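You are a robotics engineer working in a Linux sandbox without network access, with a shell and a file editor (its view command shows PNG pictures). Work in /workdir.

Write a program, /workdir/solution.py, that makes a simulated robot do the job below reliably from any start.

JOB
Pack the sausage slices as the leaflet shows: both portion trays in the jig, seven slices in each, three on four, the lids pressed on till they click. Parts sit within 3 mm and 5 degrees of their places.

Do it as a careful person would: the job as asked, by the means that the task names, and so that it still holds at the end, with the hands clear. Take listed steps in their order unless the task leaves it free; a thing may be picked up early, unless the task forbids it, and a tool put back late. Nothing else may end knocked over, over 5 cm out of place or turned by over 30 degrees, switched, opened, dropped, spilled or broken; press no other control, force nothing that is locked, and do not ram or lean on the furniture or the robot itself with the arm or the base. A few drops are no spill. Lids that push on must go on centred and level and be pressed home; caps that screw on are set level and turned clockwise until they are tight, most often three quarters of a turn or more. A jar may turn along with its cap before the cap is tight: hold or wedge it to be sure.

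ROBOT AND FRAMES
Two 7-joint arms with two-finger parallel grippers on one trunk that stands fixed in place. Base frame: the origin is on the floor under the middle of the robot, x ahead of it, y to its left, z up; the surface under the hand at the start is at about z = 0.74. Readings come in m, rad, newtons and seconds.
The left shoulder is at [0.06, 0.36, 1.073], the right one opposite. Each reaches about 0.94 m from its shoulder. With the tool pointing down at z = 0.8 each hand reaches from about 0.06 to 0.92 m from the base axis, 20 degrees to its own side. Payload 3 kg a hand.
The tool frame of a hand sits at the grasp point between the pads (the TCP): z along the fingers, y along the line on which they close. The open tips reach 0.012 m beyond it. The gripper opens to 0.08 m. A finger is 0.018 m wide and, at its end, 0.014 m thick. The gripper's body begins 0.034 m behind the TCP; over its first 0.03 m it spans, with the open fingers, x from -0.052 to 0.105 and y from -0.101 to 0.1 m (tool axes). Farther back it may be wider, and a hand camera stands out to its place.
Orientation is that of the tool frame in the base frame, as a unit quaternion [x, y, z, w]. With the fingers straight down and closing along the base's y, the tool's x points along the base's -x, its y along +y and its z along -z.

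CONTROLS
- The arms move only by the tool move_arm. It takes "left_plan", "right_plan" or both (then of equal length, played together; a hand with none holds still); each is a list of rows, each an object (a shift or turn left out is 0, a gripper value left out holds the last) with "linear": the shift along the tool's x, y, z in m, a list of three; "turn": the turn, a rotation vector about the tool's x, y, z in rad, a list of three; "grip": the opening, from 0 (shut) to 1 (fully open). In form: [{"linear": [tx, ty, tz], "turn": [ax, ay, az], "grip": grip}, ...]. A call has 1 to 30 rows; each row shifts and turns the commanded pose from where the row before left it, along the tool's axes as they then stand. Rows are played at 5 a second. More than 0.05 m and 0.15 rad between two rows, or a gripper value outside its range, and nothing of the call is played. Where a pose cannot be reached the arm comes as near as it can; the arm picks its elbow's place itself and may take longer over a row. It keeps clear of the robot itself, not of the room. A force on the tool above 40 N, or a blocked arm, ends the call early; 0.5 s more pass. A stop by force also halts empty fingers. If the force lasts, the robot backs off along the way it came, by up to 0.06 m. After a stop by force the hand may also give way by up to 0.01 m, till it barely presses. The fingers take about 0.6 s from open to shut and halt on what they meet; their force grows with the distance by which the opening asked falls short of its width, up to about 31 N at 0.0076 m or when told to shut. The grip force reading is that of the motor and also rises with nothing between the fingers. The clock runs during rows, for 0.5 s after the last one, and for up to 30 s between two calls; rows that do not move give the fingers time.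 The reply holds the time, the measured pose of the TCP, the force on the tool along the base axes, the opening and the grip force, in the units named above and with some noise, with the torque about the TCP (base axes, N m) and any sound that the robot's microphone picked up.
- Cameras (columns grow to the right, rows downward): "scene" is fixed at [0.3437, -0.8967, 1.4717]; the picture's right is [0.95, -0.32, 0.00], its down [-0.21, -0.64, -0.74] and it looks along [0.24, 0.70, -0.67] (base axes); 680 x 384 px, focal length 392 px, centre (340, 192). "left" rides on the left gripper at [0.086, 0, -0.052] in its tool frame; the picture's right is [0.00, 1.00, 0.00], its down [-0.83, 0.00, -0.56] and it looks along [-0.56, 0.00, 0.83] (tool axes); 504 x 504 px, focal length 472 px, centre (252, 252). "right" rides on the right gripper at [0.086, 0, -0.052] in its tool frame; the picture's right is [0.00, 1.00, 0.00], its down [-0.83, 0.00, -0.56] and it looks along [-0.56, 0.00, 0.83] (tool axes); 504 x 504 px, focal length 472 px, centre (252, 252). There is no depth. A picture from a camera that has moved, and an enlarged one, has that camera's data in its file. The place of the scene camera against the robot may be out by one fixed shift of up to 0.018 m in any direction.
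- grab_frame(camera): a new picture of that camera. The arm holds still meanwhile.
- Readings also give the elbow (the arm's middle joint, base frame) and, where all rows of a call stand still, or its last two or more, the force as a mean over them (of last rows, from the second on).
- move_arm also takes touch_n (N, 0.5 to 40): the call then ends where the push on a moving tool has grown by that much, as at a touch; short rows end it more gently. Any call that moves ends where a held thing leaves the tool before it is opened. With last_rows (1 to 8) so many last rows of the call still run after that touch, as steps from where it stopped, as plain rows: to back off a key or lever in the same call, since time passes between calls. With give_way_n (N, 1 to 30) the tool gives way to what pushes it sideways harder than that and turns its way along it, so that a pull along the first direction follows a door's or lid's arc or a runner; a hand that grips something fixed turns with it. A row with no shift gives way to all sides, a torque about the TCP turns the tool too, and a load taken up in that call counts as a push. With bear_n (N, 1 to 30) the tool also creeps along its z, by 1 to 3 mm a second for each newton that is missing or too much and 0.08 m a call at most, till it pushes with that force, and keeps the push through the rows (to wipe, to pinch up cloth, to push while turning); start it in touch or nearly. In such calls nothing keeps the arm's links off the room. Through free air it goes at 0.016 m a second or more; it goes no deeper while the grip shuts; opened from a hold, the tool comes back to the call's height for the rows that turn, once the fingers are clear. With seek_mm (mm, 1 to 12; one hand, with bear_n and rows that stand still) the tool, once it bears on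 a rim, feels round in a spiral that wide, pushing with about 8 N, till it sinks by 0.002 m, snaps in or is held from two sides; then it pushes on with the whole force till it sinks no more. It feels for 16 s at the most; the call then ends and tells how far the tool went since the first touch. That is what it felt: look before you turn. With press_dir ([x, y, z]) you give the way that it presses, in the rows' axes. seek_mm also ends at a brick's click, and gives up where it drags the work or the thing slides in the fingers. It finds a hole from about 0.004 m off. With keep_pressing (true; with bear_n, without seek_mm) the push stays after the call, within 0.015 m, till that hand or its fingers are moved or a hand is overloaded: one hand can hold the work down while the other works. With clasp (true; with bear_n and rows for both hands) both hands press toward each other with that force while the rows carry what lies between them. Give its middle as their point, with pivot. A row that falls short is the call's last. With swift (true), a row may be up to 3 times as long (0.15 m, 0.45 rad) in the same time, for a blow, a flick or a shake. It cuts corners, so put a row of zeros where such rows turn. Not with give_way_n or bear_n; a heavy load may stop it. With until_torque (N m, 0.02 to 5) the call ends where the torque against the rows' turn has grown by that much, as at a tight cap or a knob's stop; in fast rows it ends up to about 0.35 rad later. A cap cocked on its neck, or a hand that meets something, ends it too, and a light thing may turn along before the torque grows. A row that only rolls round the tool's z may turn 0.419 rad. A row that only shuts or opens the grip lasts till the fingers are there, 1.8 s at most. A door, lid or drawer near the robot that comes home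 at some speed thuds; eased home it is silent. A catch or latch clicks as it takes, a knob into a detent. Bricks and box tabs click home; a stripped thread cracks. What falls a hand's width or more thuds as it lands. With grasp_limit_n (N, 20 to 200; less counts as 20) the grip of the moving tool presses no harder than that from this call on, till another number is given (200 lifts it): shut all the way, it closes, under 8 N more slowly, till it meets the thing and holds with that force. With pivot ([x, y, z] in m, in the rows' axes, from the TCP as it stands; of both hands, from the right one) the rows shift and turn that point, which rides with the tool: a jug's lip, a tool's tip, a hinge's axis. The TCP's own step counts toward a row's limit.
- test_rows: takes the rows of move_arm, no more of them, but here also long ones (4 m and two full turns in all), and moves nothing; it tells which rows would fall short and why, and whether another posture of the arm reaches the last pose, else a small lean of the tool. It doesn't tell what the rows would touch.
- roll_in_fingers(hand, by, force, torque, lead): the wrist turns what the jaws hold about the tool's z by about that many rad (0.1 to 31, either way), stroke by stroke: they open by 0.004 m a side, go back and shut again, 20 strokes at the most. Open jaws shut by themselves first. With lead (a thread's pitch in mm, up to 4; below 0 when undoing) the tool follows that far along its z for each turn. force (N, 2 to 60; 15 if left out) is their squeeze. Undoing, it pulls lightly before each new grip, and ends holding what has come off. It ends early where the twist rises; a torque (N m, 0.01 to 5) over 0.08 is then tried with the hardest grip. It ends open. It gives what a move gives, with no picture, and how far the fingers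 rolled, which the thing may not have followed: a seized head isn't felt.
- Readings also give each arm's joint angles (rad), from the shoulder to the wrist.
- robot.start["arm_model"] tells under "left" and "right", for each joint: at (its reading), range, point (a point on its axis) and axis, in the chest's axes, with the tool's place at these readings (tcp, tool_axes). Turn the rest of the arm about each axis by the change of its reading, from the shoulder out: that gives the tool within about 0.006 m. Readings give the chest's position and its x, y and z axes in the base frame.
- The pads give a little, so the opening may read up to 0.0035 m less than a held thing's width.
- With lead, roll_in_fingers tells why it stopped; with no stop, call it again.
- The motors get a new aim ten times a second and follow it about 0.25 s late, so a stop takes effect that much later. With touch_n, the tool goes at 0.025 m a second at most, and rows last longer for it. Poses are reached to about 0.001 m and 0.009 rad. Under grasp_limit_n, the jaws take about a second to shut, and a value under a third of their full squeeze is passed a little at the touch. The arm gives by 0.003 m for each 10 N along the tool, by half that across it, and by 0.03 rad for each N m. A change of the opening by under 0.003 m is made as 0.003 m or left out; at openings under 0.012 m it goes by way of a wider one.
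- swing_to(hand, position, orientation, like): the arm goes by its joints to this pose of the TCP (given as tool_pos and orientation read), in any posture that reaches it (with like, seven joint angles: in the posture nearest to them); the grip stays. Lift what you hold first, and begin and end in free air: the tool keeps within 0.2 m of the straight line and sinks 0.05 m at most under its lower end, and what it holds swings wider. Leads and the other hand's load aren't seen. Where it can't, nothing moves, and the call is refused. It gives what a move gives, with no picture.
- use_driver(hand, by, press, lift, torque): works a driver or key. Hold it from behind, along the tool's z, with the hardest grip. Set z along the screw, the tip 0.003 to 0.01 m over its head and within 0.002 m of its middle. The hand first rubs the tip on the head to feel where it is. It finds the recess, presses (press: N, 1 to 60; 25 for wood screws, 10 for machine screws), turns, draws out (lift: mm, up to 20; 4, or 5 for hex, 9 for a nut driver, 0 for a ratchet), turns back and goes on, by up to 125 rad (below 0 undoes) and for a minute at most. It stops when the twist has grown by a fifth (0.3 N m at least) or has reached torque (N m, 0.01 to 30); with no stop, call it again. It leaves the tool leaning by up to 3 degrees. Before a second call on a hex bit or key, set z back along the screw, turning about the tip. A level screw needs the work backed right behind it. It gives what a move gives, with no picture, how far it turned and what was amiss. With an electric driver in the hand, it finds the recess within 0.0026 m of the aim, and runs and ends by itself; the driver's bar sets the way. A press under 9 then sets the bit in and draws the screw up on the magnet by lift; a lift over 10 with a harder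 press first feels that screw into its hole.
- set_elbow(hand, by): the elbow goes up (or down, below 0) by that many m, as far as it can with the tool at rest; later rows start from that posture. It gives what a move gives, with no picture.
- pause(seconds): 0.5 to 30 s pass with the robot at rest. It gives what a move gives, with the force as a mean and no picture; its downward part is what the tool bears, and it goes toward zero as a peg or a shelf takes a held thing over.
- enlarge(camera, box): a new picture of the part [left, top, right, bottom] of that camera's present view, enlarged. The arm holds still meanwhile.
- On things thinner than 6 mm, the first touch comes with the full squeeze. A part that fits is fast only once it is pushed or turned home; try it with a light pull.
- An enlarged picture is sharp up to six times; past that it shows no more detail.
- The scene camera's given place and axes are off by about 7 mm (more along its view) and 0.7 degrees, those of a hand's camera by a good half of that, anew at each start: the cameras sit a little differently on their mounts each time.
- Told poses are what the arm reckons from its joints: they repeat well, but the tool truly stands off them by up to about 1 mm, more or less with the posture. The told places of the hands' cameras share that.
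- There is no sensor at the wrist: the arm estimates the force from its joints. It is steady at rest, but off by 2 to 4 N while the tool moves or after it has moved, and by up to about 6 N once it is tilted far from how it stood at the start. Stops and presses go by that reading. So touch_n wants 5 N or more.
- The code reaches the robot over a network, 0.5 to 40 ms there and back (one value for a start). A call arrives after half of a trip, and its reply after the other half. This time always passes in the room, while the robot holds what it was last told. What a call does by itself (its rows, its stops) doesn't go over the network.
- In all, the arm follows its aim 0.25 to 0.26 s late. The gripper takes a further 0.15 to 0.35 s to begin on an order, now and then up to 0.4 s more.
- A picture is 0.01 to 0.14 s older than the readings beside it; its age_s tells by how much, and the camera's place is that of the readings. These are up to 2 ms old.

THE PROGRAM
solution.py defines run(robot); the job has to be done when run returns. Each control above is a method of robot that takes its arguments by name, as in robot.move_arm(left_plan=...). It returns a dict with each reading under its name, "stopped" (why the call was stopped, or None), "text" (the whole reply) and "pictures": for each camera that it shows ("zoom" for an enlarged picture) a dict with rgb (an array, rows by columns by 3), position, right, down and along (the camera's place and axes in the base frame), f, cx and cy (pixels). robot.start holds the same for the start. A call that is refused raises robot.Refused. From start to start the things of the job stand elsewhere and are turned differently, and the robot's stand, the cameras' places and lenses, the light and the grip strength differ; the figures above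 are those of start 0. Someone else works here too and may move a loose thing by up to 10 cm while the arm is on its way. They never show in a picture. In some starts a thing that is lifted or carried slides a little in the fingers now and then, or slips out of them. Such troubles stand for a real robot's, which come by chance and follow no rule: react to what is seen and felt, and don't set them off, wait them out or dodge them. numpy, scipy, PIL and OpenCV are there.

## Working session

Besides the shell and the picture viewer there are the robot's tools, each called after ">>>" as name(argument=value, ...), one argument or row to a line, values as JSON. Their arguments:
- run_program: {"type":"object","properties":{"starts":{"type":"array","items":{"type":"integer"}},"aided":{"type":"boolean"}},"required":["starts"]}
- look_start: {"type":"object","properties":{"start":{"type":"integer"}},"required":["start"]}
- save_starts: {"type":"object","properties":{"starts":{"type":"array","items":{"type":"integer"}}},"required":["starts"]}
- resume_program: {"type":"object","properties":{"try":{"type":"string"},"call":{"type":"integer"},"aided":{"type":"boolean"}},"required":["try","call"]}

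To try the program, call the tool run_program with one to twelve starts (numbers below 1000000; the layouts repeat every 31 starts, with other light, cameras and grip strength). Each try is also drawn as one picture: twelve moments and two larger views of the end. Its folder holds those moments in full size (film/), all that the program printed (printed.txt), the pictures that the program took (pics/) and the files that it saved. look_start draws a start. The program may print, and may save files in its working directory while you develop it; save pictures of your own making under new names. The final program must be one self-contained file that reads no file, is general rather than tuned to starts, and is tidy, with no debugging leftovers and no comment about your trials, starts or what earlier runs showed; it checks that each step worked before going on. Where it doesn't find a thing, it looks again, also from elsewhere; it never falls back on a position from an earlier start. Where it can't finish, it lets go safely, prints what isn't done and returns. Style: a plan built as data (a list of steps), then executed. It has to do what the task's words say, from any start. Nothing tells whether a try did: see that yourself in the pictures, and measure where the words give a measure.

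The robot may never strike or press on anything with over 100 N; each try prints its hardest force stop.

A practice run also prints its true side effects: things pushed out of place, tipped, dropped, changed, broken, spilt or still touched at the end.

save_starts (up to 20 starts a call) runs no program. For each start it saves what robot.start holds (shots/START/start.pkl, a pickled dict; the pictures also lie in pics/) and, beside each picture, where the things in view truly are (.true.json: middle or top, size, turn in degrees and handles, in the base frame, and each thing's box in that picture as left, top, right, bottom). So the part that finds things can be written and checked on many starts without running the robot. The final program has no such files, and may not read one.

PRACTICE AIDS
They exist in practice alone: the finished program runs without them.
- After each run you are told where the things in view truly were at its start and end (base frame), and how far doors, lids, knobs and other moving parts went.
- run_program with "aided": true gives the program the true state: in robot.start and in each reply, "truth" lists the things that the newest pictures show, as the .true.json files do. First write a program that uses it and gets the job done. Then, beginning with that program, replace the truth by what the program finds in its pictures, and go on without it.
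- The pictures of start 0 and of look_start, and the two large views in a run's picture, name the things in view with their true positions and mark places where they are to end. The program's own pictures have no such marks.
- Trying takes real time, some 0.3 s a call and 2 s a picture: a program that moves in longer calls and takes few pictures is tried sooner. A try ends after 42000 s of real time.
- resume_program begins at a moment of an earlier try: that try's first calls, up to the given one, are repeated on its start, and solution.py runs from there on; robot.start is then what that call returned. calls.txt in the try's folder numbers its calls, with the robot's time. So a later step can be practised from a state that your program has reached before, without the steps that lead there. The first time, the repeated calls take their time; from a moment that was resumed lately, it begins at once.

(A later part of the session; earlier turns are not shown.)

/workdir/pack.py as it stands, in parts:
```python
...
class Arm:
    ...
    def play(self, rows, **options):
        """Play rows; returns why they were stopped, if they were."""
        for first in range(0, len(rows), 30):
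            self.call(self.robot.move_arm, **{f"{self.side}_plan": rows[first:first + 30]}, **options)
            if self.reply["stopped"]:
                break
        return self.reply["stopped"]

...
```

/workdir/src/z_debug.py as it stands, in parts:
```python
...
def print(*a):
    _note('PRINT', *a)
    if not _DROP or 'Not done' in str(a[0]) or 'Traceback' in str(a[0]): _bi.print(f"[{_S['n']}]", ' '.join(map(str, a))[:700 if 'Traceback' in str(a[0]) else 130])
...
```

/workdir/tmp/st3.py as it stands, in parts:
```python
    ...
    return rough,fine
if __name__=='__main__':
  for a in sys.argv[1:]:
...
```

View /workdir/tmp/a.png

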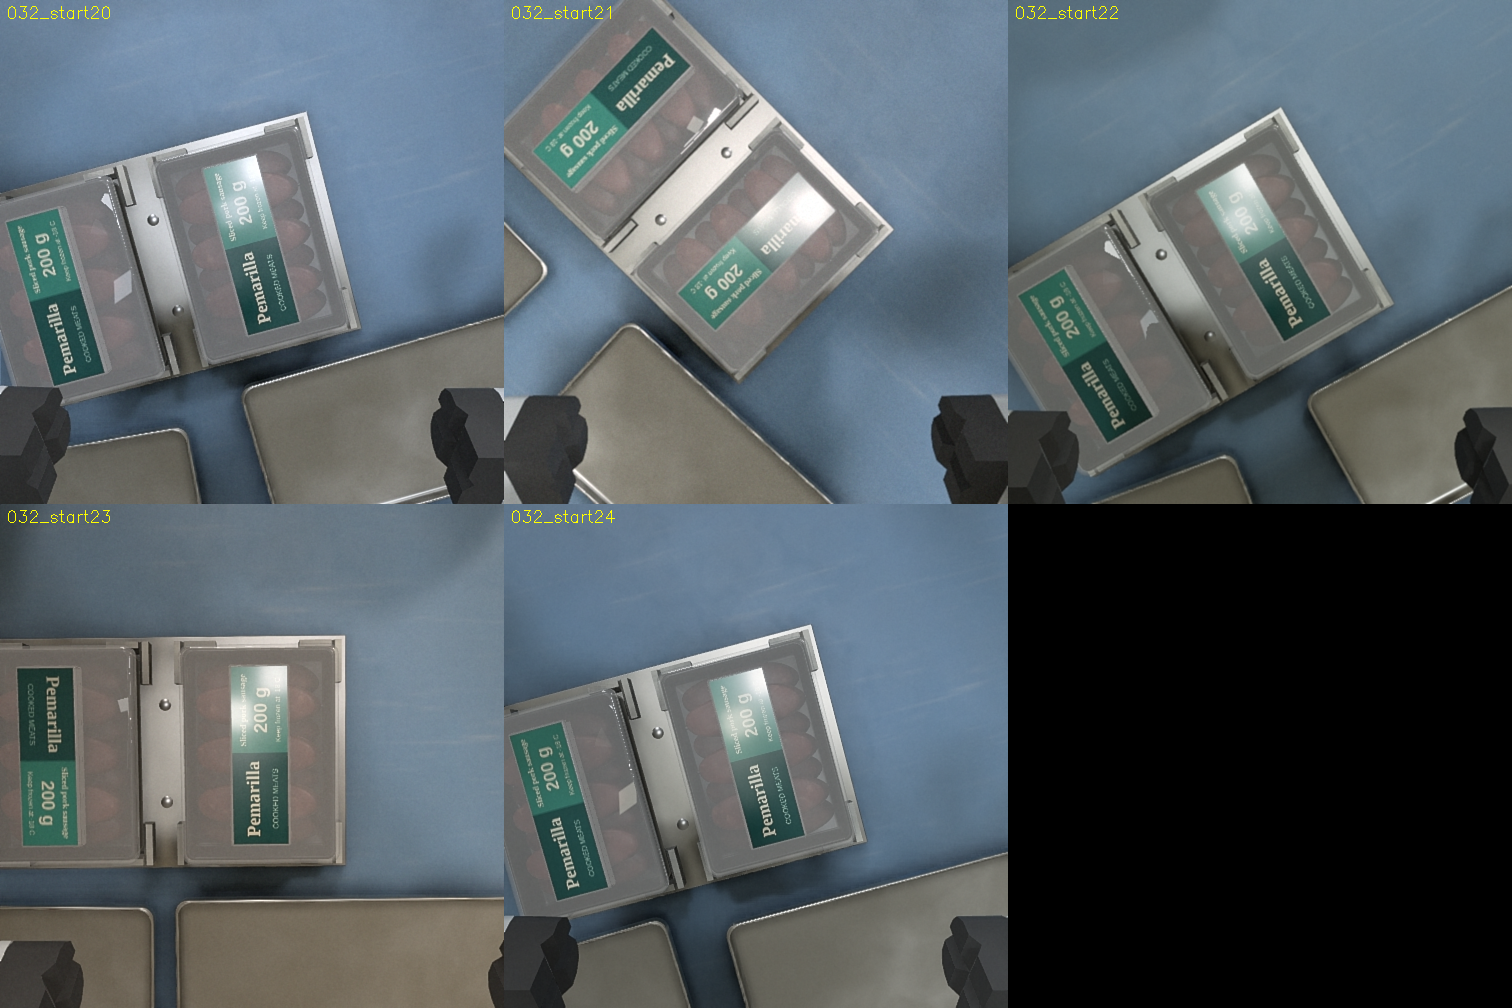

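>>> run_program(
  starts=[25,26,27,28,29,30],
)

```text
start 25: the program ran to its end; ended at 1056 s after 658 calls; force stops 0; side effects: none; picture: runs/033_start25/film.png
truly, at the start (base frame, m): portion tray middle [0.475, 0.123, 0.756], turned -86.0 degrees; frozen sausage slice middle [0.822, 0.336, 0.749], turned -2.0 degrees; frozen sausage slice middle [0.816, 0.275, 0.749], turned 176.0 degrees; frozen sausage slice middle [0.824, 0.214, 0.749], turned 3.0 degrees; frozen sausage slice middle [0.823, 0.153, 0.749], turned -178.0 degrees; frozen sausage slice middle [0.821, 0.092, 0.749], turned 3.0 degrees; frozen sausage slice middle [0.825, 0.031, 0.749], turned 176.0 degrees; frozen sausage slice middle [0.825, -0.03, 0.749], turned -4.0 degrees; portion tray middle [0.55, -0.322, 0.756], turned -96.0 degrees; frozen sausage slice middle [0.825, -0.152, 0.749], turned 3.0 degrees; frozen sausage slice middle [0.821, -0.213, 0.749], turned -177.0 degrees; frozen sausage slice middle [0.821, -0.274, 0.749], turned -2.0 degrees; frozen sausage slice middle [0.827, -0.335, 0.749], turned 178.0 degrees; frozen sausage slice middle [0.822, -0.396, 0.749], turned -5.0 degrees; frozen sausage slice middle [0.824, -0.457, 0.749], turned 179.0 degrees; frozen sausage slice middle [0.817, -0.518, 0.749], turned 1.0 degrees
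truly, at the end (base frame, m): portion tray middle [0.631, -0.004, 0.76], turned -90.0 degrees; frozen sausage slice middle [0.612, -0.004, 0.753], turned -90.0 degrees; frozen sausage slice middle [0.574, -0.004, 0.753], turned -91.0 degrees; frozen sausage slice middle [0.689, -0.003, 0.753], turned -90.0 degrees; frozen sausage slice middle [0.65, -0.003, 0.753], turned -89.0 degrees; frozen sausage slice middle [0.593, -0.004, 0.764], turned -91.0 degrees; frozen sausage slice middle [0.669, -0.003, 0.764], turned -89.0 degrees; frozen sausage slice middle [0.631, -0.004, 0.764], turned -90.0 degrees; portion tray middle [0.632, -0.155, 0.76], turned -90.0 degrees; frozen sausage slice middle [0.631, -0.155, 0.764], turned -89.0 degrees; frozen sausage slice middle [0.593, -0.155, 0.764], turned -89.0 degrees; frozen sausage slice middle [0.689, -0.155, 0.753], turned -90.0 degrees; frozen sausage slice middle [0.613, -0.155, 0.753], turned -90.0 degrees; frozen sausage slice middle [0.574, -0.155, 0.753], turned -88.0 degrees; frozen sausage slice middle [0.651, -0.155, 0.753], turned -89.0 degrees; frozen sausage slice middle [0.67, -0.154, 0.764], turned -90.0 degrees

start 26: the program ran to its end; ended at 1216 s after 732 calls; force stops 0; side effects: none; picture: runs/033_start26/film.png
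truly, at the start (base frame, m): portion tray middle [0.605, 0.113, 0.756], turned 117.0 degrees; frozen sausage slice middle [0.825, 0.302, 0.749], turned -3.0 degrees; frozen sausage slice middle [0.818, 0.241, 0.749], turned 175.0 degrees; frozen sausage slice middle [0.825, 0.18, 0.749], turned 2.0 degrees; frozen sausage slice middle [0.823, 0.119, 0.749], turned -179.0 degrees; frozen sausage slice middle [0.82, 0.058, 0.749], turned 3.0 degrees; frozen sausage slice middle [0.823, -0.003, 0.749], turned 175.0 degrees; frozen sausage slice middle [0.822, -0.064, 0.749], turned -5.0 degrees; portion tray middle [0.572, -0.369, 0.756], turned -86.0 degrees; frozen sausage slice middle [0.818, -0.193, 0.749], turned 6.0 degrees; frozen sausage slice middle [0.817, -0.254, 0.749], turned -174.0 degrees; frozen sausage slice middle [0.821, -0.315, 0.749], turned 2.0 degrees; frozen sausage slice middle [0.83, -0.376, 0.749], turned -178.0 degrees; frozen sausage slice middle [0.829, -0.437, 0.749], turned -1.0 degrees; frozen sausage slice middle [0.835, -0.498, 0.749], turned -177.0 degrees; frozen sausage slice middle [0.831, -0.559, 0.749], turned 5.0 degrees
truly, at the end (base frame, m): portion tray middle [0.631, -0.053, 0.76], turned 90.0 degrees; frozen sausage slice middle [0.612, -0.052, 0.753], turned -89.0 degrees; frozen sausage slice middle [0.574, -0.052, 0.753], turned -90.0 degrees; frozen sausage slice middle [0.689, -0.053, 0.753], turned -90.0 degrees; frozen sausage slice middle [0.65, -0.052, 0.753], turned -90.0 degrees; frozen sausage slice middle [0.593, -0.052, 0.764], turned -89.0 degrees; frozen sausage slice middle [0.67, -0.052, 0.764], turned -89.0 degrees; frozen sausage slice middle [0.631, -0.052, 0.764], turned -90.0 degrees;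 portion tray middle [0.631, -0.204, 0.76], turned -90.0 degrees; frozen sausage slice middle [0.67, -0.204, 0.764], turned -91.0 degrees; frozen sausage slice middle [0.689, -0.204, 0.753], turned -90.0 degrees; frozen sausage slice middle [0.57, -0.207, 0.753], turned -93.0 degrees; frozen sausage slice middle [0.612, -0.206, 0.753], turned -90.0 degrees; frozen sausage slice middle [0.65, -0.205, 0.753], turned -90.0 degrees; frozen sausage slice middle [0.592, -0.205, 0.764], turned -90.0 degrees; frozen sausage slice middle [0.631, -0.204, 0.764], turned -89.0 degrees
set_lid right: a lid is no longer where it was seen

start 27: the program ran to its end; ended at 951 s after 578 calls; force stops 0; side effects: none; picture: runs/033_start27/film.png
truly, at the start (base frame, m): portion tray middle [0.527, 0.084, 0.756], turned 94.0 degrees; frozen sausage slice middle [0.758, 0.291, 0.749], turned 0.0 degrees; frozen sausage slice middle [0.755, 0.23, 0.749], turned 178.0 degrees; frozen sausage slice middle [0.765, 0.169, 0.749], turned 6.0 degrees; frozen sausage slice middle [0.766, 0.108, 0.749], turned -176.0 degrees; frozen sausage slice middle [0.767, 0.047, 0.749], turned 6.0 degrees; frozen sausage slice middle [0.774, -0.014, 0.749], turned 178.0 degrees; frozen sausage slice middle [0.776, -0.075, 0.749], turned -1.0 degrees; portion tray middle [0.455, -0.37, 0.756], turned -113.0 degrees; frozen sausage slice middle [0.768, -0.189, 0.749], turned 5.0 degrees; frozen sausage slice middle [0.766, -0.25, 0.749], turned -175.0 degrees; frozen sausage slice middle [0.768, -0.311, 0.749], turned 1.0 degrees; frozen sausage slice middle [0.777, -0.372, 0.749], turned -179.0 degrees; frozen sausage slice middle [0.774, -0.433, 0.749], turned -2.0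 degrees; frozen sausage slice middle [0.779, -0.494, 0.749], turned -178.0 degrees; frozen sausage slice middle [0.774, -0.555, 0.749], turned 4.0 degrees
truly, at the end (base frame, m): portion tray middle [0.581, -0.053, 0.76], turned 90.0 degrees; frozen sausage slice middle [0.62, -0.053, 0.764], turned -91.0 degrees; frozen sausage slice middle [0.525, -0.052, 0.753], turned -90.0 degrees; frozen sausage slice middle [0.639, -0.053, 0.753], turned -90.0 degrees; frozen sausage slice middle [0.563, -0.053, 0.753], turned -90.0 degrees; frozen sausage slice middle [0.601, -0.054, 0.753], turned -90.0 degrees; frozen sausage slice middle [0.582, -0.053, 0.764], turned -90.0 degrees; frozen sausage slice middle [0.544, -0.053, 0.764], turned -90.0 degrees; portion tray middle [0.581, -0.204, 0.76], turned -90.0 degrees; frozen sausage slice middle [0.619, -0.205, 0.764], turned -89.0 degrees; frozen sausage slice middle [0.637, -0.205, 0.753], turned -90.0 degrees; frozen sausage slice middle [0.523, -0.206, 0.753], turned -90.0 degrees; frozen sausage slice middle [0.561, -0.205, 0.753], turned -90.0 degrees; frozen sausage slice middle [0.6, -0.205, 0.753], turned -90.0 degrees; frozen sausage slice middle [0.542, -0.205, 0.764], turned -90.0 degrees; frozen sausage slice middle [0.581, -0.205, 0.764], turned -90.0 degrees

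start 28: the program ran to its end; ended at 1016 s after 610 calls; force stops 0; side effects: none; picture: runs/033_start28/film.png
truly, at the start (base frame, m): portion tray middle [0.397, 0.121, 0.756], turned 47.0 degrees; frozen sausage slice middle [0.753, 0.376, 0.749], turned 1.0 degrees; frozen sausage slice middle [0.75, 0.315, 0.749], turned 179.0 degrees; frozen sausage slice middle [0.761, 0.254, 0.749], turned 6.0 degrees; frozen sausage slice middle [0.763, 0.193, 0.749], turned -175.0 degrees; frozen sausage slice middle [0.764, 0.132, 0.749], turned 6.0 degrees; frozen sausage slice middle [0.771, 0.071, 0.749], turned 179.0 degrees; frozen sausage slice middle [0.774, 0.01, 0.749], turned -1.0 degrees; portion tray middle [0.379, -0.207, 0.756], turned 90.0 degrees; frozen sausage slice middle [0.772, -0.15, 0.749], turned 3.0 degrees; frozen sausage slice middle [0.768, -0.211, 0.749], turned -177.0 degrees; frozen sausage slice middle [0.769, -0.272, 0.749], turned -1.0 degrees; frozen sausage slice middle [0.776, -0.333, 0.749], turned 179.0 degrees; frozen sausage slice middle [0.771, -0.394, 0.749], turned -4.0 degrees; frozen sausage slice middle [0.775, -0.455, 0.749], turned -180.0 degrees; frozen sausage slice middle [0.768, -0.516, 0.749], turned 2.0 degrees
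truly, at the end (base frame, m): portion tray middle [0.582, -0.003, 0.76], turned 90.0 degrees; frozen sausage slice middle [0.621, -0.004, 0.764], turned -90.0 degrees; frozen sausage slice middle [0.525, -0.003, 0.753], turned -91.0 degrees; frozen sausage slice middle [0.639, -0.003, 0.753], turned -90.0 degrees; frozen sausage slice middle [0.562, -0.004, 0.753], turned -90.0 degrees; frozen sausage slice middle [0.601, -0.004, 0.753], turned -90.0 degrees; frozen sausage slice middle [0.544, -0.003, 0.764], turned -91.0 degrees; frozen sausage slice middle [0.582, -0.003, 0.764], turned -90.0 degrees; portion tray middle [0.582, -0.156, 0.76], turned 90.0 degrees; frozen sausage slice middle [0.582, -0.156, 0.764], turned -90.0 degrees; frozen sausage slice middle [0.544, -0.156, 0.764], turned -90.0 degrees; frozen sausage slice middle [0.639, -0.155, 0.753], turned -90.0 degrees; frozen sausage slice middle [0.563, -0.156, 0.753], turned -90.0 degrees; frozen sausage slice middle [0.524, -0.156, 0.753], turned -90.0 degrees; frozen sausage slice middle [0.601, -0.155, 0.753], turned -89.0 degrees; frozen sausage slice middle [0.62, -0.155, 0.764], turned -90.0 degrees

start 29: the program ran to its end; ended at 1075 s after 653 calls; force stops 0; side effects: none; picture: runs/033_start29/film.png
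truly, at the start (base frame, m): portion tray middle [0.618, 0.119, 0.756], turned -85.0 degrees; frozen sausage slice middle [0.83, 0.305, 0.749], turned -2.0 degrees; frozen sausage slice middle [0.824, 0.244, 0.749], turned 176.0 degrees; frozen sausage slice middle [0.832, 0.183, 0.749], turned 3.0 degrees; frozen sausage slice middle [0.831, 0.122, 0.749], turned -178.0 degrees; frozen sausage slice middle [0.829, 0.061, 0.749], turned 3.0 degrees; frozen sausage slice middle [0.833, 0.0, 0.749], turned 176.0 degrees; frozen sausage slice middle [0.833, -0.061, 0.749], turned -4.0 degrees; portion tray middle [0.514, -0.365, 0.756], turned -113.0 degrees; frozen sausage slice middle [0.827, -0.191, 0.749], turned 1.0 degrees; frozen sausage slice middle [0.821, -0.252, 0.749], turned -179.0 degrees; frozen sausage slice middle [0.819, -0.313, 0.749], turned -3.0 degrees; frozen sausage slice middle [0.823, -0.374, 0.749], turned 176.0 degrees; frozen sausage slice middle [0.815, -0.435, 0.749], turned -7.0 degrees; frozen sausage slice middle [0.816, -0.496, 0.749], turned 177.0 degrees; frozen sausage slice middle [0.807, -0.557, 0.749], turned -1.0 degrees
truly, at the end (base frame, m): portion tray middle [0.631, -0.053, 0.76], turned -90.0 degrees; frozen sausage slice middle [0.689, -0.052, 0.753], turned -90.0 degrees; frozen sausage slice middle [0.575, -0.053, 0.753], turned -90.0 degrees; frozen sausage slice middle [0.613, -0.052, 0.753], turned -90.0 degrees; frozen sausage slice middle [0.651, -0.053, 0.753], turned -90.0 degrees; frozen sausage slice middle [0.593, -0.053, 0.764], turned -90.0 degrees; frozen sausage slice middle [0.669, -0.053, 0.764], turned -89.0 degrees; frozen sausage slice middle [0.632, -0.053, 0.764], turned -90.0 degrees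; portion tray middle [0.631, -0.205, 0.76], turned -90.0 degrees; frozen sausage slice middle [0.632, -0.205, 0.764], turned -90.0 degrees; frozen sausage slice middle [0.593, -0.204, 0.764], turned -90.0 degrees; frozen sausage slice middle [0.69, -0.205, 0.753], turned -92.0 degrees; frozen sausage slice middle [0.612, -0.204, 0.753], turned -90.0 degrees; frozen sausage slice middle [0.574, -0.204, 0.753], turned -90.0 degrees; frozen sausage slice middle [0.651, -0.205, 0.753], turned -90.0 degrees; frozen sausage slice middle [0.671, -0.205, 0.764], turned -90.0 degrees

start 30: the program ran to its end; ended at 989 s after 613 calls; force stops 0; side effects: none; picture: runs/033_start30/film.png
truly, at the start (base frame, m): portion tray middle [0.551, 0.154, 0.756], turned -93.0 degrees; frozen sausage slice middle [0.784, 0.34, 0.749], turned -1.0 degrees; frozen sausage slice middle [0.779, 0.278, 0.749], turned 177.0 degrees; frozen sausage slice middle [0.788, 0.217, 0.749], turned 4.0 degrees; frozen sausage slice middle [0.787, 0.157, 0.749], turned -178.0 degrees; frozen sausage slice middle [0.786, 0.095, 0.749], turned 4.0 degrees; frozen sausage slice middle [0.791, 0.035, 0.749], turned 177.0 degrees; frozen sausage slice middle [0.791, -0.026, 0.749], turned -3.0 degrees; portion tray middle [0.521, -0.321, 0.756], turned 89.0 degrees; frozen sausage slice middle [0.765, -0.177, 0.749], turned -2.0 degrees; frozen sausage slice middle [0.756, -0.237, 0.749], turned 178.0 degrees; frozen sausage slice middle [0.75, -0.298, 0.749], turned -6.0 degrees; frozen sausage slice middle [0.751, -0.359, 0.749], turned 173.0 degrees; frozen sausage slice middle [0.741, -0.42, 0.749], turned -10.0 degrees; frozen sausage slice middle [0.738, -0.481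, 0.749], turned 174.0 degrees; frozen sausage slice middle [0.726, -0.541, 0.749], turned -3.0 degrees
truly, at the end (base frame, m): portion tray middle [0.582, -0.003, 0.76], turned -90.0 degrees; frozen sausage slice middle [0.544, -0.003, 0.764], turned -90.0 degrees; frozen sausage slice middle [0.524, -0.003, 0.753], turned -89.0 degrees; frozen sausage slice middle [0.639, -0.003, 0.753], turned -90.0 degrees; frozen sausage slice middle [0.564, -0.003, 0.753], turned -90.0 degrees; frozen sausage slice middle [0.601, -0.003, 0.753], turned -90.0 degrees; frozen sausage slice middle [0.62, -0.004, 0.764], turned -90.0 degrees; frozen sausage slice middle [0.581, -0.003, 0.764], turned -90.0 degrees; portion tray middle [0.582, -0.155, 0.76], turned 90.0 degrees; frozen sausage slice middle [0.62, -0.154, 0.764], turned -89.0 degrees; frozen sausage slice middle [0.543, -0.154, 0.764], turned -90.0 degrees; frozen sausage slice middle [0.601, -0.155, 0.753], turned -90.0 degrees; frozen sausage slice middle [0.563, -0.155, 0.753], turned -90.0 degrees; frozen sausage slice middle [0.525, -0.155, 0.753], turned -90.0 degrees; frozen sausage slice middle [0.638, -0.154, 0.753], turned -90.0 degrees; frozen sausage slice middle [0.581, -0.154, 0.764], turned -90.0 degrees
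```

```bash
cd /workdir/runs/033_start26 && cat printed.txt && python3 - <<'E'
import glob,json,numpy as np
fs=sorted(glob.glob('pics/*.json'),key=lambda f:int(f.split('/')[-1].split('_')[0]))
print(json.load(open(fs[10])))
calls=[l.split() for l in open('calls.txt') if 'grab_frame' in l]
for f,c in zip(fs[3:],calls):
    j=json.load(open(f)); p=np.array(j['position']); a=np.array(j['along']); h=p+a*(0.76-p[2])/a[2]
    if int(c[0])>95: print(c[0],c[1],f[5:-5],np.round(p,3),'looks at',np.round(h[:2],3))
E
```

```text
set_lid right: a lid is no longer where it was seen
{'position': [0.6918, -0.2862, 0.9196], 'right': [-0.7101, -0.7041, 0.0001], 'down': [-0.6198, 0.6252, 0.4743], 'along': [-0.334, 0.3367, -0.8803], 'f': 471.8, 'cx': 252.0, 'cy': 252.0, 'age_s': 0.043}
104 165.0 125_right [ 0.621 -0.204  0.979] looks at [ 0.631 -0.204]
107 171.4 129_left [0.594 0.111 0.99 ] looks at [0.605 0.111]
110 175.2 132_left [0.503 0.124 0.854] looks at [0.56  0.152]
126 204.8 151_left [ 0.622 -0.059  0.98 ] looks at [ 0.632 -0.053]
129 214.9 155_right [ 0.905 -0.313  0.868] looks at [ 0.831 -0.315]
131 216.1 157_right [ 0.908 -0.312  0.87 ] looks at [ 0.833 -0.315]
137 227.1 164_right [ 0.59  -0.291  0.853] looks at [ 0.589 -0.228]
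150 245.1 178_right [ 0.632 -0.214  0.979] looks at [ 0.632 -0.204]
157 258.0 186_right [ 0.62  -0.204  0.979] looks at [ 0.631 -0.204]
160 261.4 189_right [ 0.729 -0.263  0.869] looks at [ 0.803 -0.255]
162 262.6 191_right [ 0.73  -0.263  0.869] looks at [ 0.804 -0.256]
168 273.7 198_right [ 0.674 -0.291  0.853] looks at [ 0.674 -0.228]
180 290.3 211_right [ 0.631 -0.215  0.979] looks at [ 0.63  -0.205]
187 303.4 219_right [ 0.622 -0.203  0.979] looks at [ 0.632 -0.204]
197 317.7 230_right [ 0.623 -0.206  0.979] looks at [ 0.633 -0.206]
199 320.2 232_right [ 0.742 -0.378  0.869] looks at [ 0.815 -0.376]
201 321.4 234_right [ 0.742 -0.378  0.869] looks at [ 0.817 -0.376]
208 333.4 242_right [ 0.613 -0.292  0.853] looks at [ 0.613 -0.229]
214 341.1 248_right [ 0.632 -0.214  0.978] looks at [ 0.633 -0.204]
221 355.8 256_right [ 0.637 -0.212  0.979] looks at [ 0.631 -0.204]
231 373.2 267_right [ 0.636 -0.213  0.978] looks at [ 0.63  -0.204]
233 376.7 269_right [ 0.913 -0.44   0.87 ] looks at [ 0.838 -0.437]
235 377.9 271_right [ 0.914 -0.438  0.87 ] looks at [ 0.84  -0.436]
244 392.4 280_right [ 0.651 -0.291  0.851] looks at [ 0.651 -0.229]
251 401.5 288_right [ 0.631 -0.213  0.979] looks at [ 0.631 -0.204]
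254 412.1 291_left [0.903 0.232 0.87 ] looks at [0.829 0.239]
256 413.2 293_left [0.904 0.231 0.871] looks at [0.829 0.238]
262 424.3 300_left [0.59  0.032 0.854] looks at [ 0.59  -0.032]
275 442.6 314_left [ 0.633 -0.046  0.98 ] looks at [ 0.631 -0.055]
284 458.6 323_left [ 0.638 -0.05   0.98 ] looks at [ 0.629 -0.054]
286 464.7 326_left [0.738 0.175 0.869] looks at [0.812 0.178]
288 465.9 328_left [0.738 0.175 0.871] looks at [0.813 0.178]
301 484.4 341_left [0.671 0.032 0.853] looks at [ 0.671 -0.031]
313 500.9 354_left [ 0.632 -0.046  0.98 ] looks at [ 0.629 -0.055]
320 514.5 361_left [ 0.64  -0.05   0.979] looks at [ 0.631 -0.054]
329 529.1 371_left [ 0.64  -0.05   0.979] looks at [ 0.631 -0.054]
338 544.0 380_left [ 0.641 -0.049  0.98 ] looks at [ 0.631 -0.055]
340 549.9 383_left [0.738 0.306 0.872] looks at [0.814 0.302]
342 551.1 385_left [0.737 0.305 0.87 ] looks at [0.812 0.302]
348 562.0 391_left [0.611 0.032 0.854] looks at [ 0.61  -0.032]
354 570.3 397_left [ 0.634 -0.046  0.98 ] looks at [ 0.63  -0.055]
363 586.1 407_left [ 0.639 -0.05   0.98 ] looks at [ 0.631 -0.056]
365 588.9 409_left [0.903 0.12  0.878] looks at [0.838 0.119]
367 590.0 411_left [0.904 0.117 0.88 ] looks at [0.839 0.117]
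380 609.2 424_left [0.903 0.231 0.871] looks at [0.828 0.239]
382 610.4 427_left [0.904 0.232 0.87 ] looks at [0.829 0.238]
388 621.3 433_left [0.651 0.031 0.852] looks at [ 0.651 -0.031]
394 629.4 439_left [ 0.633 -0.045  0.98 ] looks at [ 0.631 -0.056]
402 644.2 448_left [ 0.64  -0.05   0.979] looks at [ 0.632 -0.055]
405 653.7 451_right [ 0.746 -0.501  0.869] looks at [ 0.82  -0.499]
407 654.9 453_right [ 0.747 -0.503  0.869] looks at [ 0.822 -0.499]
414 666.8 460_right [ 0.592 -0.355  0.852] looks at [ 0.593 -0.293]
420 675.6 466_right [ 0.633 -0.213  0.978] looks at [ 0.631 -0.203]
427 688.4 474_right [ 0.622 -0.204  0.978] looks at [ 0.633 -0.204]
430 696.0 477_right [ 0.902 -0.183  0.868] looks at [ 0.828 -0.191]
432 697.2 479_right [ 0.904 -0.185  0.87 ] looks at [ 0.83  -0.192]
440 710.1 487_right [ 0.671 -0.356  0.853] looks at [ 0.671 -0.293]
446 719.1 494_right [ 0.633 -0.216  0.978] looks at [ 0.632 -0.205]
454 734.7 502_right [ 0.637 -0.212  0.978] looks at [ 0.632 -0.203]
456 738.4 504_right [ 0.91  -0.554  0.874] looks at [ 0.839 -0.559]
458 739.5 506_right [ 0.911 -0.552  0.879] looks at [ 0.847 -0.558]
472 760.2 521_right [ 0.913 -0.44   0.869] looks at [ 0.839 -0.437]
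474 761.4 523_right [ 0.913 -0.439  0.87 ] looks at [ 0.839 -0.435]
482 775.0 531_right [ 0.632 -0.355  0.853] looks at [ 0.632 -0.293]
488 782.7 537_right [ 0.631 -0.214  0.978] looks at [ 0.632 -0.203]
491 793.3 540_left [0.894 0.06  0.889] looks at [0.84  0.058]
493 794.5 542_left [0.894 0.059 0.887] looks at [0.84  0.057]
503 815.7 553_left [0.731 0.248 0.87 ] looks at [0.804 0.24 ]
505 816.9 555_left [0.729 0.248 0.87 ] looks at [0.804 0.241]
512 829.1 562_left [0.593 0.097 0.854] looks at [0.592 0.033]
518 838.2 568_left [ 0.634 -0.046  0.979] looks at [ 0.63  -0.056]
526 852.9 577_left [ 0.64  -0.049  0.979] looks at [ 0.631 -0.055]
528 855.6 579_left [ 0.881 -0.009  0.902] looks at [ 0.852 -0.007]
530 856.8 581_left [ 0.882 -0.01   0.902] looks at [ 0.853 -0.007]
543 877.3 594_left [0.902 0.232 0.871] looks at [0.827 0.239]
545 878.5 596_left [0.904 0.232 0.87 ] looks at [0.829 0.239]
551 889.7 603_left [0.673 0.096 0.853] looks at [0.672 0.033]
557 898.6 609_left [ 0.635 -0.044  0.979] looks at [ 0.631 -0.055]
565 913.0 617_left [ 0.641 -0.05   0.98 ] looks at [ 0.631 -0.055]
568 925.2 620_right [ 0.894 -0.07   0.888] looks at [ 0.841 -0.065]
570 926.4 622_right [ 0.894 -0.07   0.888] looks at [ 0.841 -0.066]
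581 943.9 634_right [ 0.9   -0.246  0.87 ] looks at [ 0.826 -0.253]
583 945.1 636_right [ 0.901 -0.246  0.87 ] looks at [ 0.825 -0.253]
590 957.5 643_right [ 0.631 -0.205  0.852] looks at [ 0.631 -0.142]
597 966.5 650_right [ 0.63  -0.063  0.978] looks at [ 0.631 -0.053]
604 980.8 657_right [ 0.639 -0.058  0.979] looks at [ 0.63  -0.051]
607 989.6 661_right [ 0.627 -0.185  0.977] looks at [ 0.632 -0.205]
610 997.5 664_right [ 0.636 -0.223  0.978] looks at [ 0.632 -0.202]
612 1000.4 666_right [ 0.576 -0.563  1.012] looks at [ 0.574 -0.55 ]
615 1005.1 669_right [ 0.65  -0.596  0.849] looks at [ 0.598 -0.564]
618 1010.4 672_right [ 0.576 -0.565  1.084] looks at [ 0.576 -0.548]
620 1014.8 674_right [ 0.505 -0.651  1.061] looks at [ 0.575 -0.553]
622 1017.1 676_right [ 0.504 -0.45   1.06 ] looks at [ 0.576 -0.549]
624 1022.9 678_right [ 0.699 -0.563  1.061] looks at [ 0.576 -0.549]
626 1029.0 680_right [ 0.658 -0.61   1.084] looks at [ 0.653 -0.594]
628 1033.8 682_right [ 0.582 -0.696  1.06 ] looks at [ 0.654 -0.597]
632 1038.0 686_right [ 0.582 -0.495  1.061] looks at [ 0.654 -0.594]
634 1043.8 689_right [ 0.777 -0.607  1.06 ] looks at [ 0.655 -0.594]
637 1056.4 692_right [ 0.627 -0.185  0.978] looks at [ 0.632 -0.205]
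640 1064.3 695_right [ 0.636 -0.225  0.978] looks at [ 0.63  -0.205]
642 1067.4 697_right [ 0.654 -0.606  1.008] looks at [ 0.654 -0.593]
645 1073.7 700_right [ 0.579 -0.55   0.849] looks at [ 0.63  -0.581]
651 1084.4 706_right [ 0.545 -0.206  0.862] looks at [ 0.614 -0.206]
658 1093.0 713_right [ 0.623 -0.205  0.982] looks at [ 0.633 -0.206]
674 1119.7 730_left [ 0.644 -0.038  0.978] looks at [ 0.63  -0.054]
677 1127.6 733_left [ 0.62  -0.07   0.978] looks at [ 0.633 -0.053]
679 1130.6 735_left [0.481 0.302 1.013] looks at [0.487 0.313]
682 1137.9 738_left [0.498 0.398 0.852] looks at [0.489 0.336]
689 1149.9 745_left [ 0.717 -0.055  0.88 ] looks at [ 0.636 -0.055]
696 1160.6 753_left [ 0.638 -0.05   0.982] looks at [ 0.63  -0.054]
716 1193.6 773_right [ 0.616 -0.204  1.141] looks at [ 0.632 -0.203]
729 1211.2 786_right [ 0.615 -0.205  1.142] looks at [ 0.634 -0.205]
731 1212.9 788_right [ 0.617 -0.048  1.14 ] looks at [ 0.633 -0.053]
```

```bash
cd /workdir/tmp && cat > topv.py <<'E'
import sys,glob,json,numpy as np,cv2
from PIL import Image
def top(d,n,c,z=0.757,s=2400,half=(0.095,0.07),gain=1.5):
    f=glob.glob(f'{d}/pics/{n}_*.png')[0]; j=json.load(open(f[:-3]+'json')); im=np.array(Image.open(f).convert('RGB'))
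    xs=c[0]+np.arange(-half[0],half[0],1/s); ys=c[1]+np.arange(half[1],-half[1],-1/s)
    P=np.stack([*np.meshgrid(xs,ys),np.full((len(ys),len(xs)),z)],-1)-j['position']
    L=P@np.c_[j['right'],j['down'],j['along']]; uv=(j['f']*L[...,:2]/L[...,2:]+[j['cx']-.5,j['cy']-.5]).astype('f4')
    o=np.clip(cv2.remap(im,uv,None,cv2.INTER_CUBIC)*gain,0,255).astype('u1'); cv2.putText(o,str(n),(4,14),0,0.5,(255,255,0),1); return o
if __name__=='__main__':
    d=glob.glob('/workdir/runs/'+sys.argv[1])[0]; c=eval(sys.argv[2]); ims=[top(d,n,c) for n in sys.argv[3:]]
    n=3;H,W,_=ims[0].shape; C=np.zeros((-(-len(ims)//n)*H,n*W,3),'u1')
    for k,i in enumerate(ims): C[k//n*H:k//n*H+H,k%n*W:k%n*W+W]=i
    Image.fromarray(C).save('/workdir/tmp/a.png')
E
python3 topv.py 033_start26 "(0.632,-0.2047)" 178 186 211 230 248 267 288 466 474 494 502 537
```

```text
(no output)
```

View /workdir/tmp/a.png

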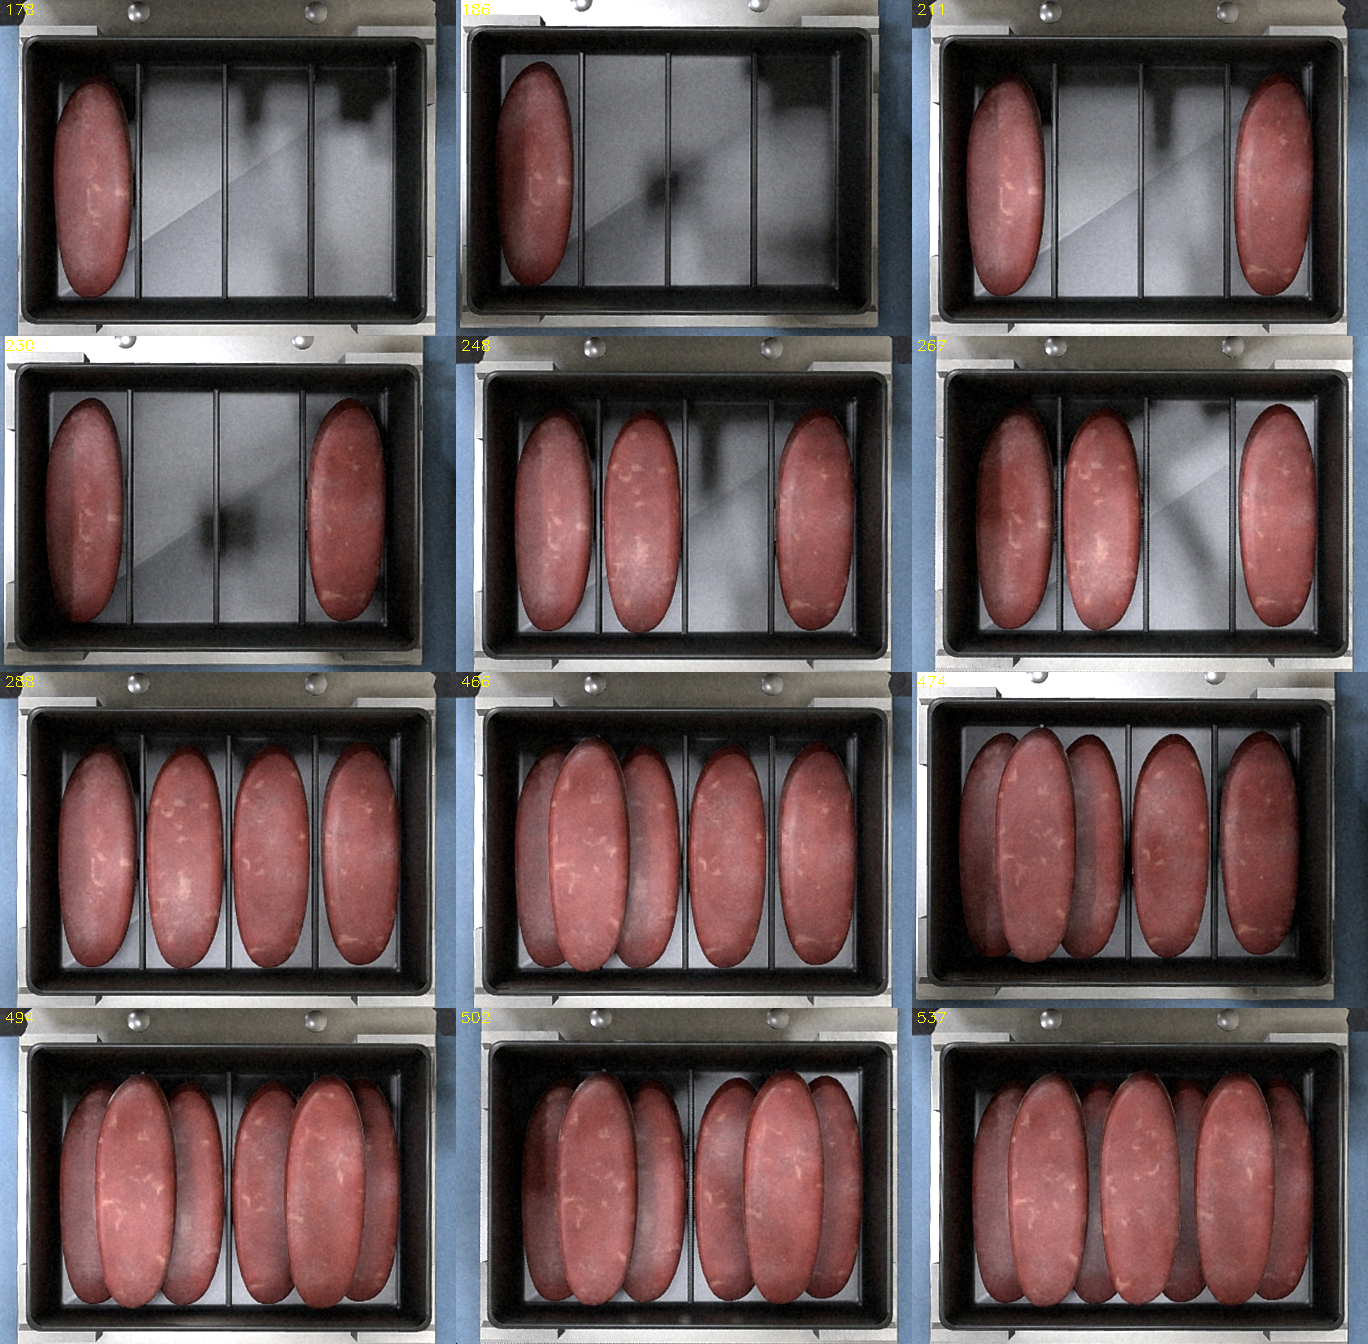

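```bash
cd /workdir/tmp && python3 topv.py 033_start26 "(0.632,-0.2047)" 537 661 664 692 695 706 713 773 786; sed -n 650,732p ../runs/033_start26/calls.txt | tr '\n' ';' | sed 's/move_arm/m/g; s/grab_frame/PIC/g; s/ s / /g'
```

```text
650 1084.4 m;651 1084.4 PIC;652 1085.6 m;653 1086.5 m;654 1088.2 m;655 1089.4 m;656 1091.1 m;657 1093.0 m;658 1093.0 PIC;659 1095.0 m;660 1098.4 m;661 1099.5 m;662 1100.6 m;663 1101.8 m;664 1102.9 m;665 1104.0 m;666 1105.2 m;667 1106.3 m;668 1107.4 m;669 1108.9 m;670 1110.1 m;671 1111.6 m;672 1114.5 m;673 1119.7 m;674 1119.7 PIC;675 1126.3 m;676 1127.6 m;677 1127.6 PIC;678 1130.6 m;679 1130.6 PIC;680 1136.8 m;681 1137.9 m;682 1137.9 PIC;683 1140.3 m;684 1141.4 m;685 1143.0 m;686 1144.4 m;687 1146.1 m;688 1149.8 m;689 1149.9 PIC;690 1151.0 m;691 1153.2 m;692 1155.0 m;693 1156.1 m;694 1157.9 m;695 1160.6 m;696 1160.6 PIC;697 1163.4 m;698 1166.8 m;699 1168.0 m;700 1169.1 m;701 1170.2 m;702 1171.3 m;703 1172.5 m;704 1173.6 m;705 1174.7 m;706 1175.8 m;707 1177.0 m;708 1178.1 m;709 1179.2 m;710 1180.4 m;711 1181.9 m;712 1183.2 m;713 1184.8 m;714 1190.7 m;715 1193.6 m;716 1193.6 PIC;717 1195.8 m;718 1196.9 m;719 1198.0 m;720 1200.4 m;721 1201.5 m;722 1202.6 m;723 1204.9 m;724 1205.8 m;725 1206.5 m;726 1207.7 m;727 1209.0 m;728 1211.1 m;729 1211.2 PIC;730 1212.9 m;731 1212.9 PIC;732 1216.5 m;
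```

View /workdir/tmp/a.png

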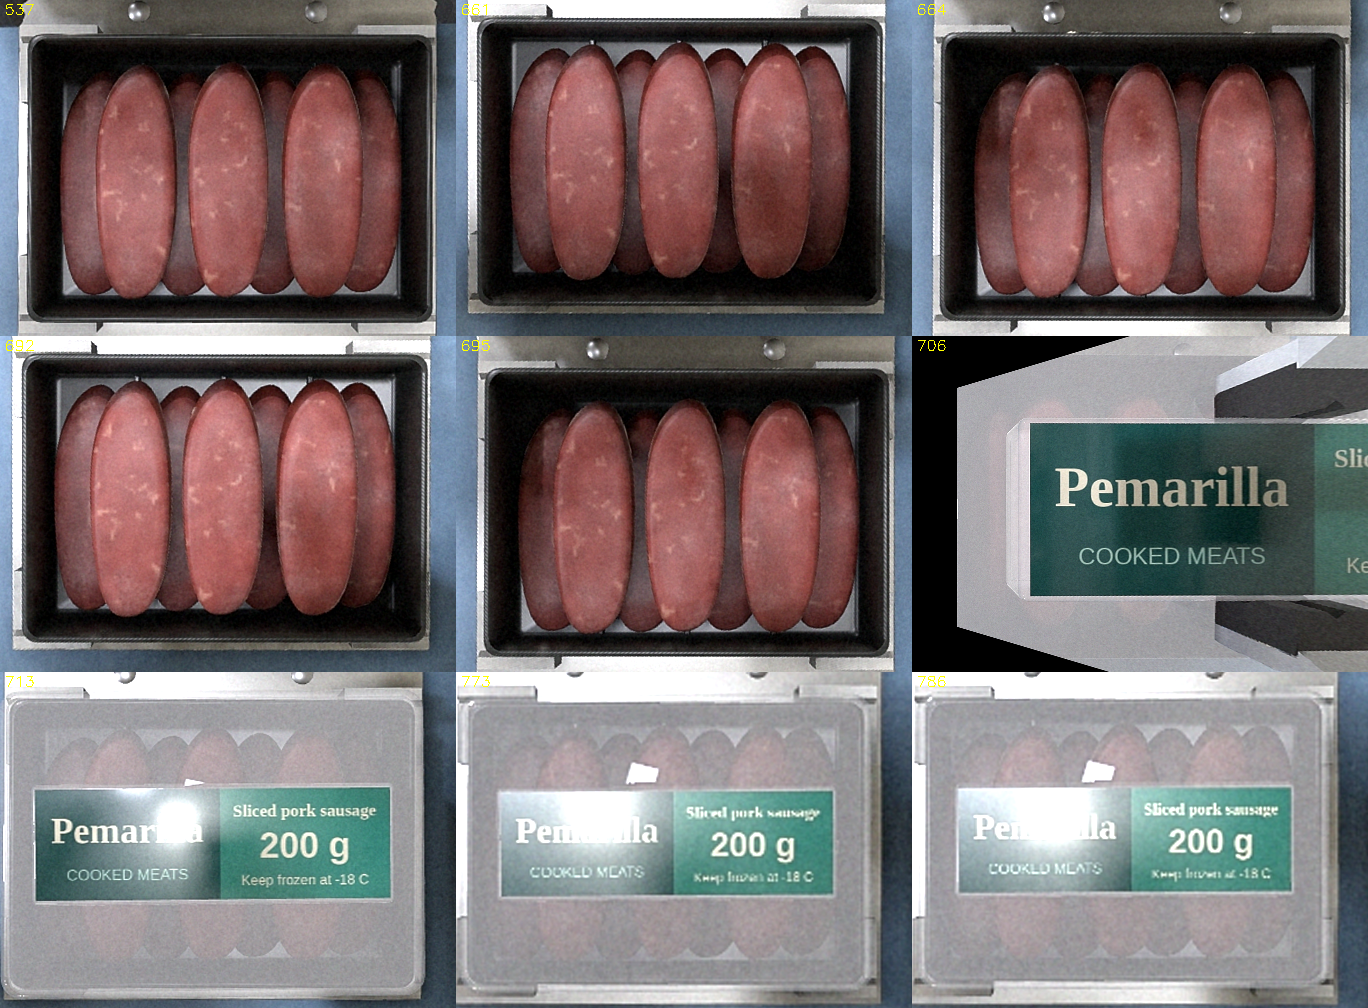

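```bash
cd /workdir/tmp && python3 - <<'E'
from topv import *
d='/workdir/runs/033_start26'; ims=[]
for n in (537,695,713,773,786):
    o=top(d,n,(0.632,-0.2047),z=0.757,s=3400,gain=1).astype('f4'); o=cv2.GaussianBlur(o,(0,0),2)
    r=(o[...,0]-o[...,1]); lo,hi=(0,35) if n<700 else (np.percentile(r[60:130,120:560],3),np.percentile(r[60:130,120:560],97))
    g=np.clip((r-lo)/(hi-lo),0,1)*255; g=np.dstack([g]*3).astype('u1')
    L=o.mean(2); a,b=np.percentile(L[60:130,120:560],[3,97]); l=np.dstack([np.clip((L-a)/(b-a),0,1)*255]*3).astype('u1')
    for im in (g,l):
        cv2.putText(im,str(n),(4,14),0,0.5,(255,255,0),1)
        for k in (-1.5,-.5,.5,1.5):
            cv2.ellipse(im,(int(323+k*.0385*3400),238),(57,162),0,0,360,(0,255,0),1)
    ims.append(np.hstack([g,l]))
Image.fromarray(np.vstack(ims[1:])).save('a.png')
E
```

```text
(no output)
```

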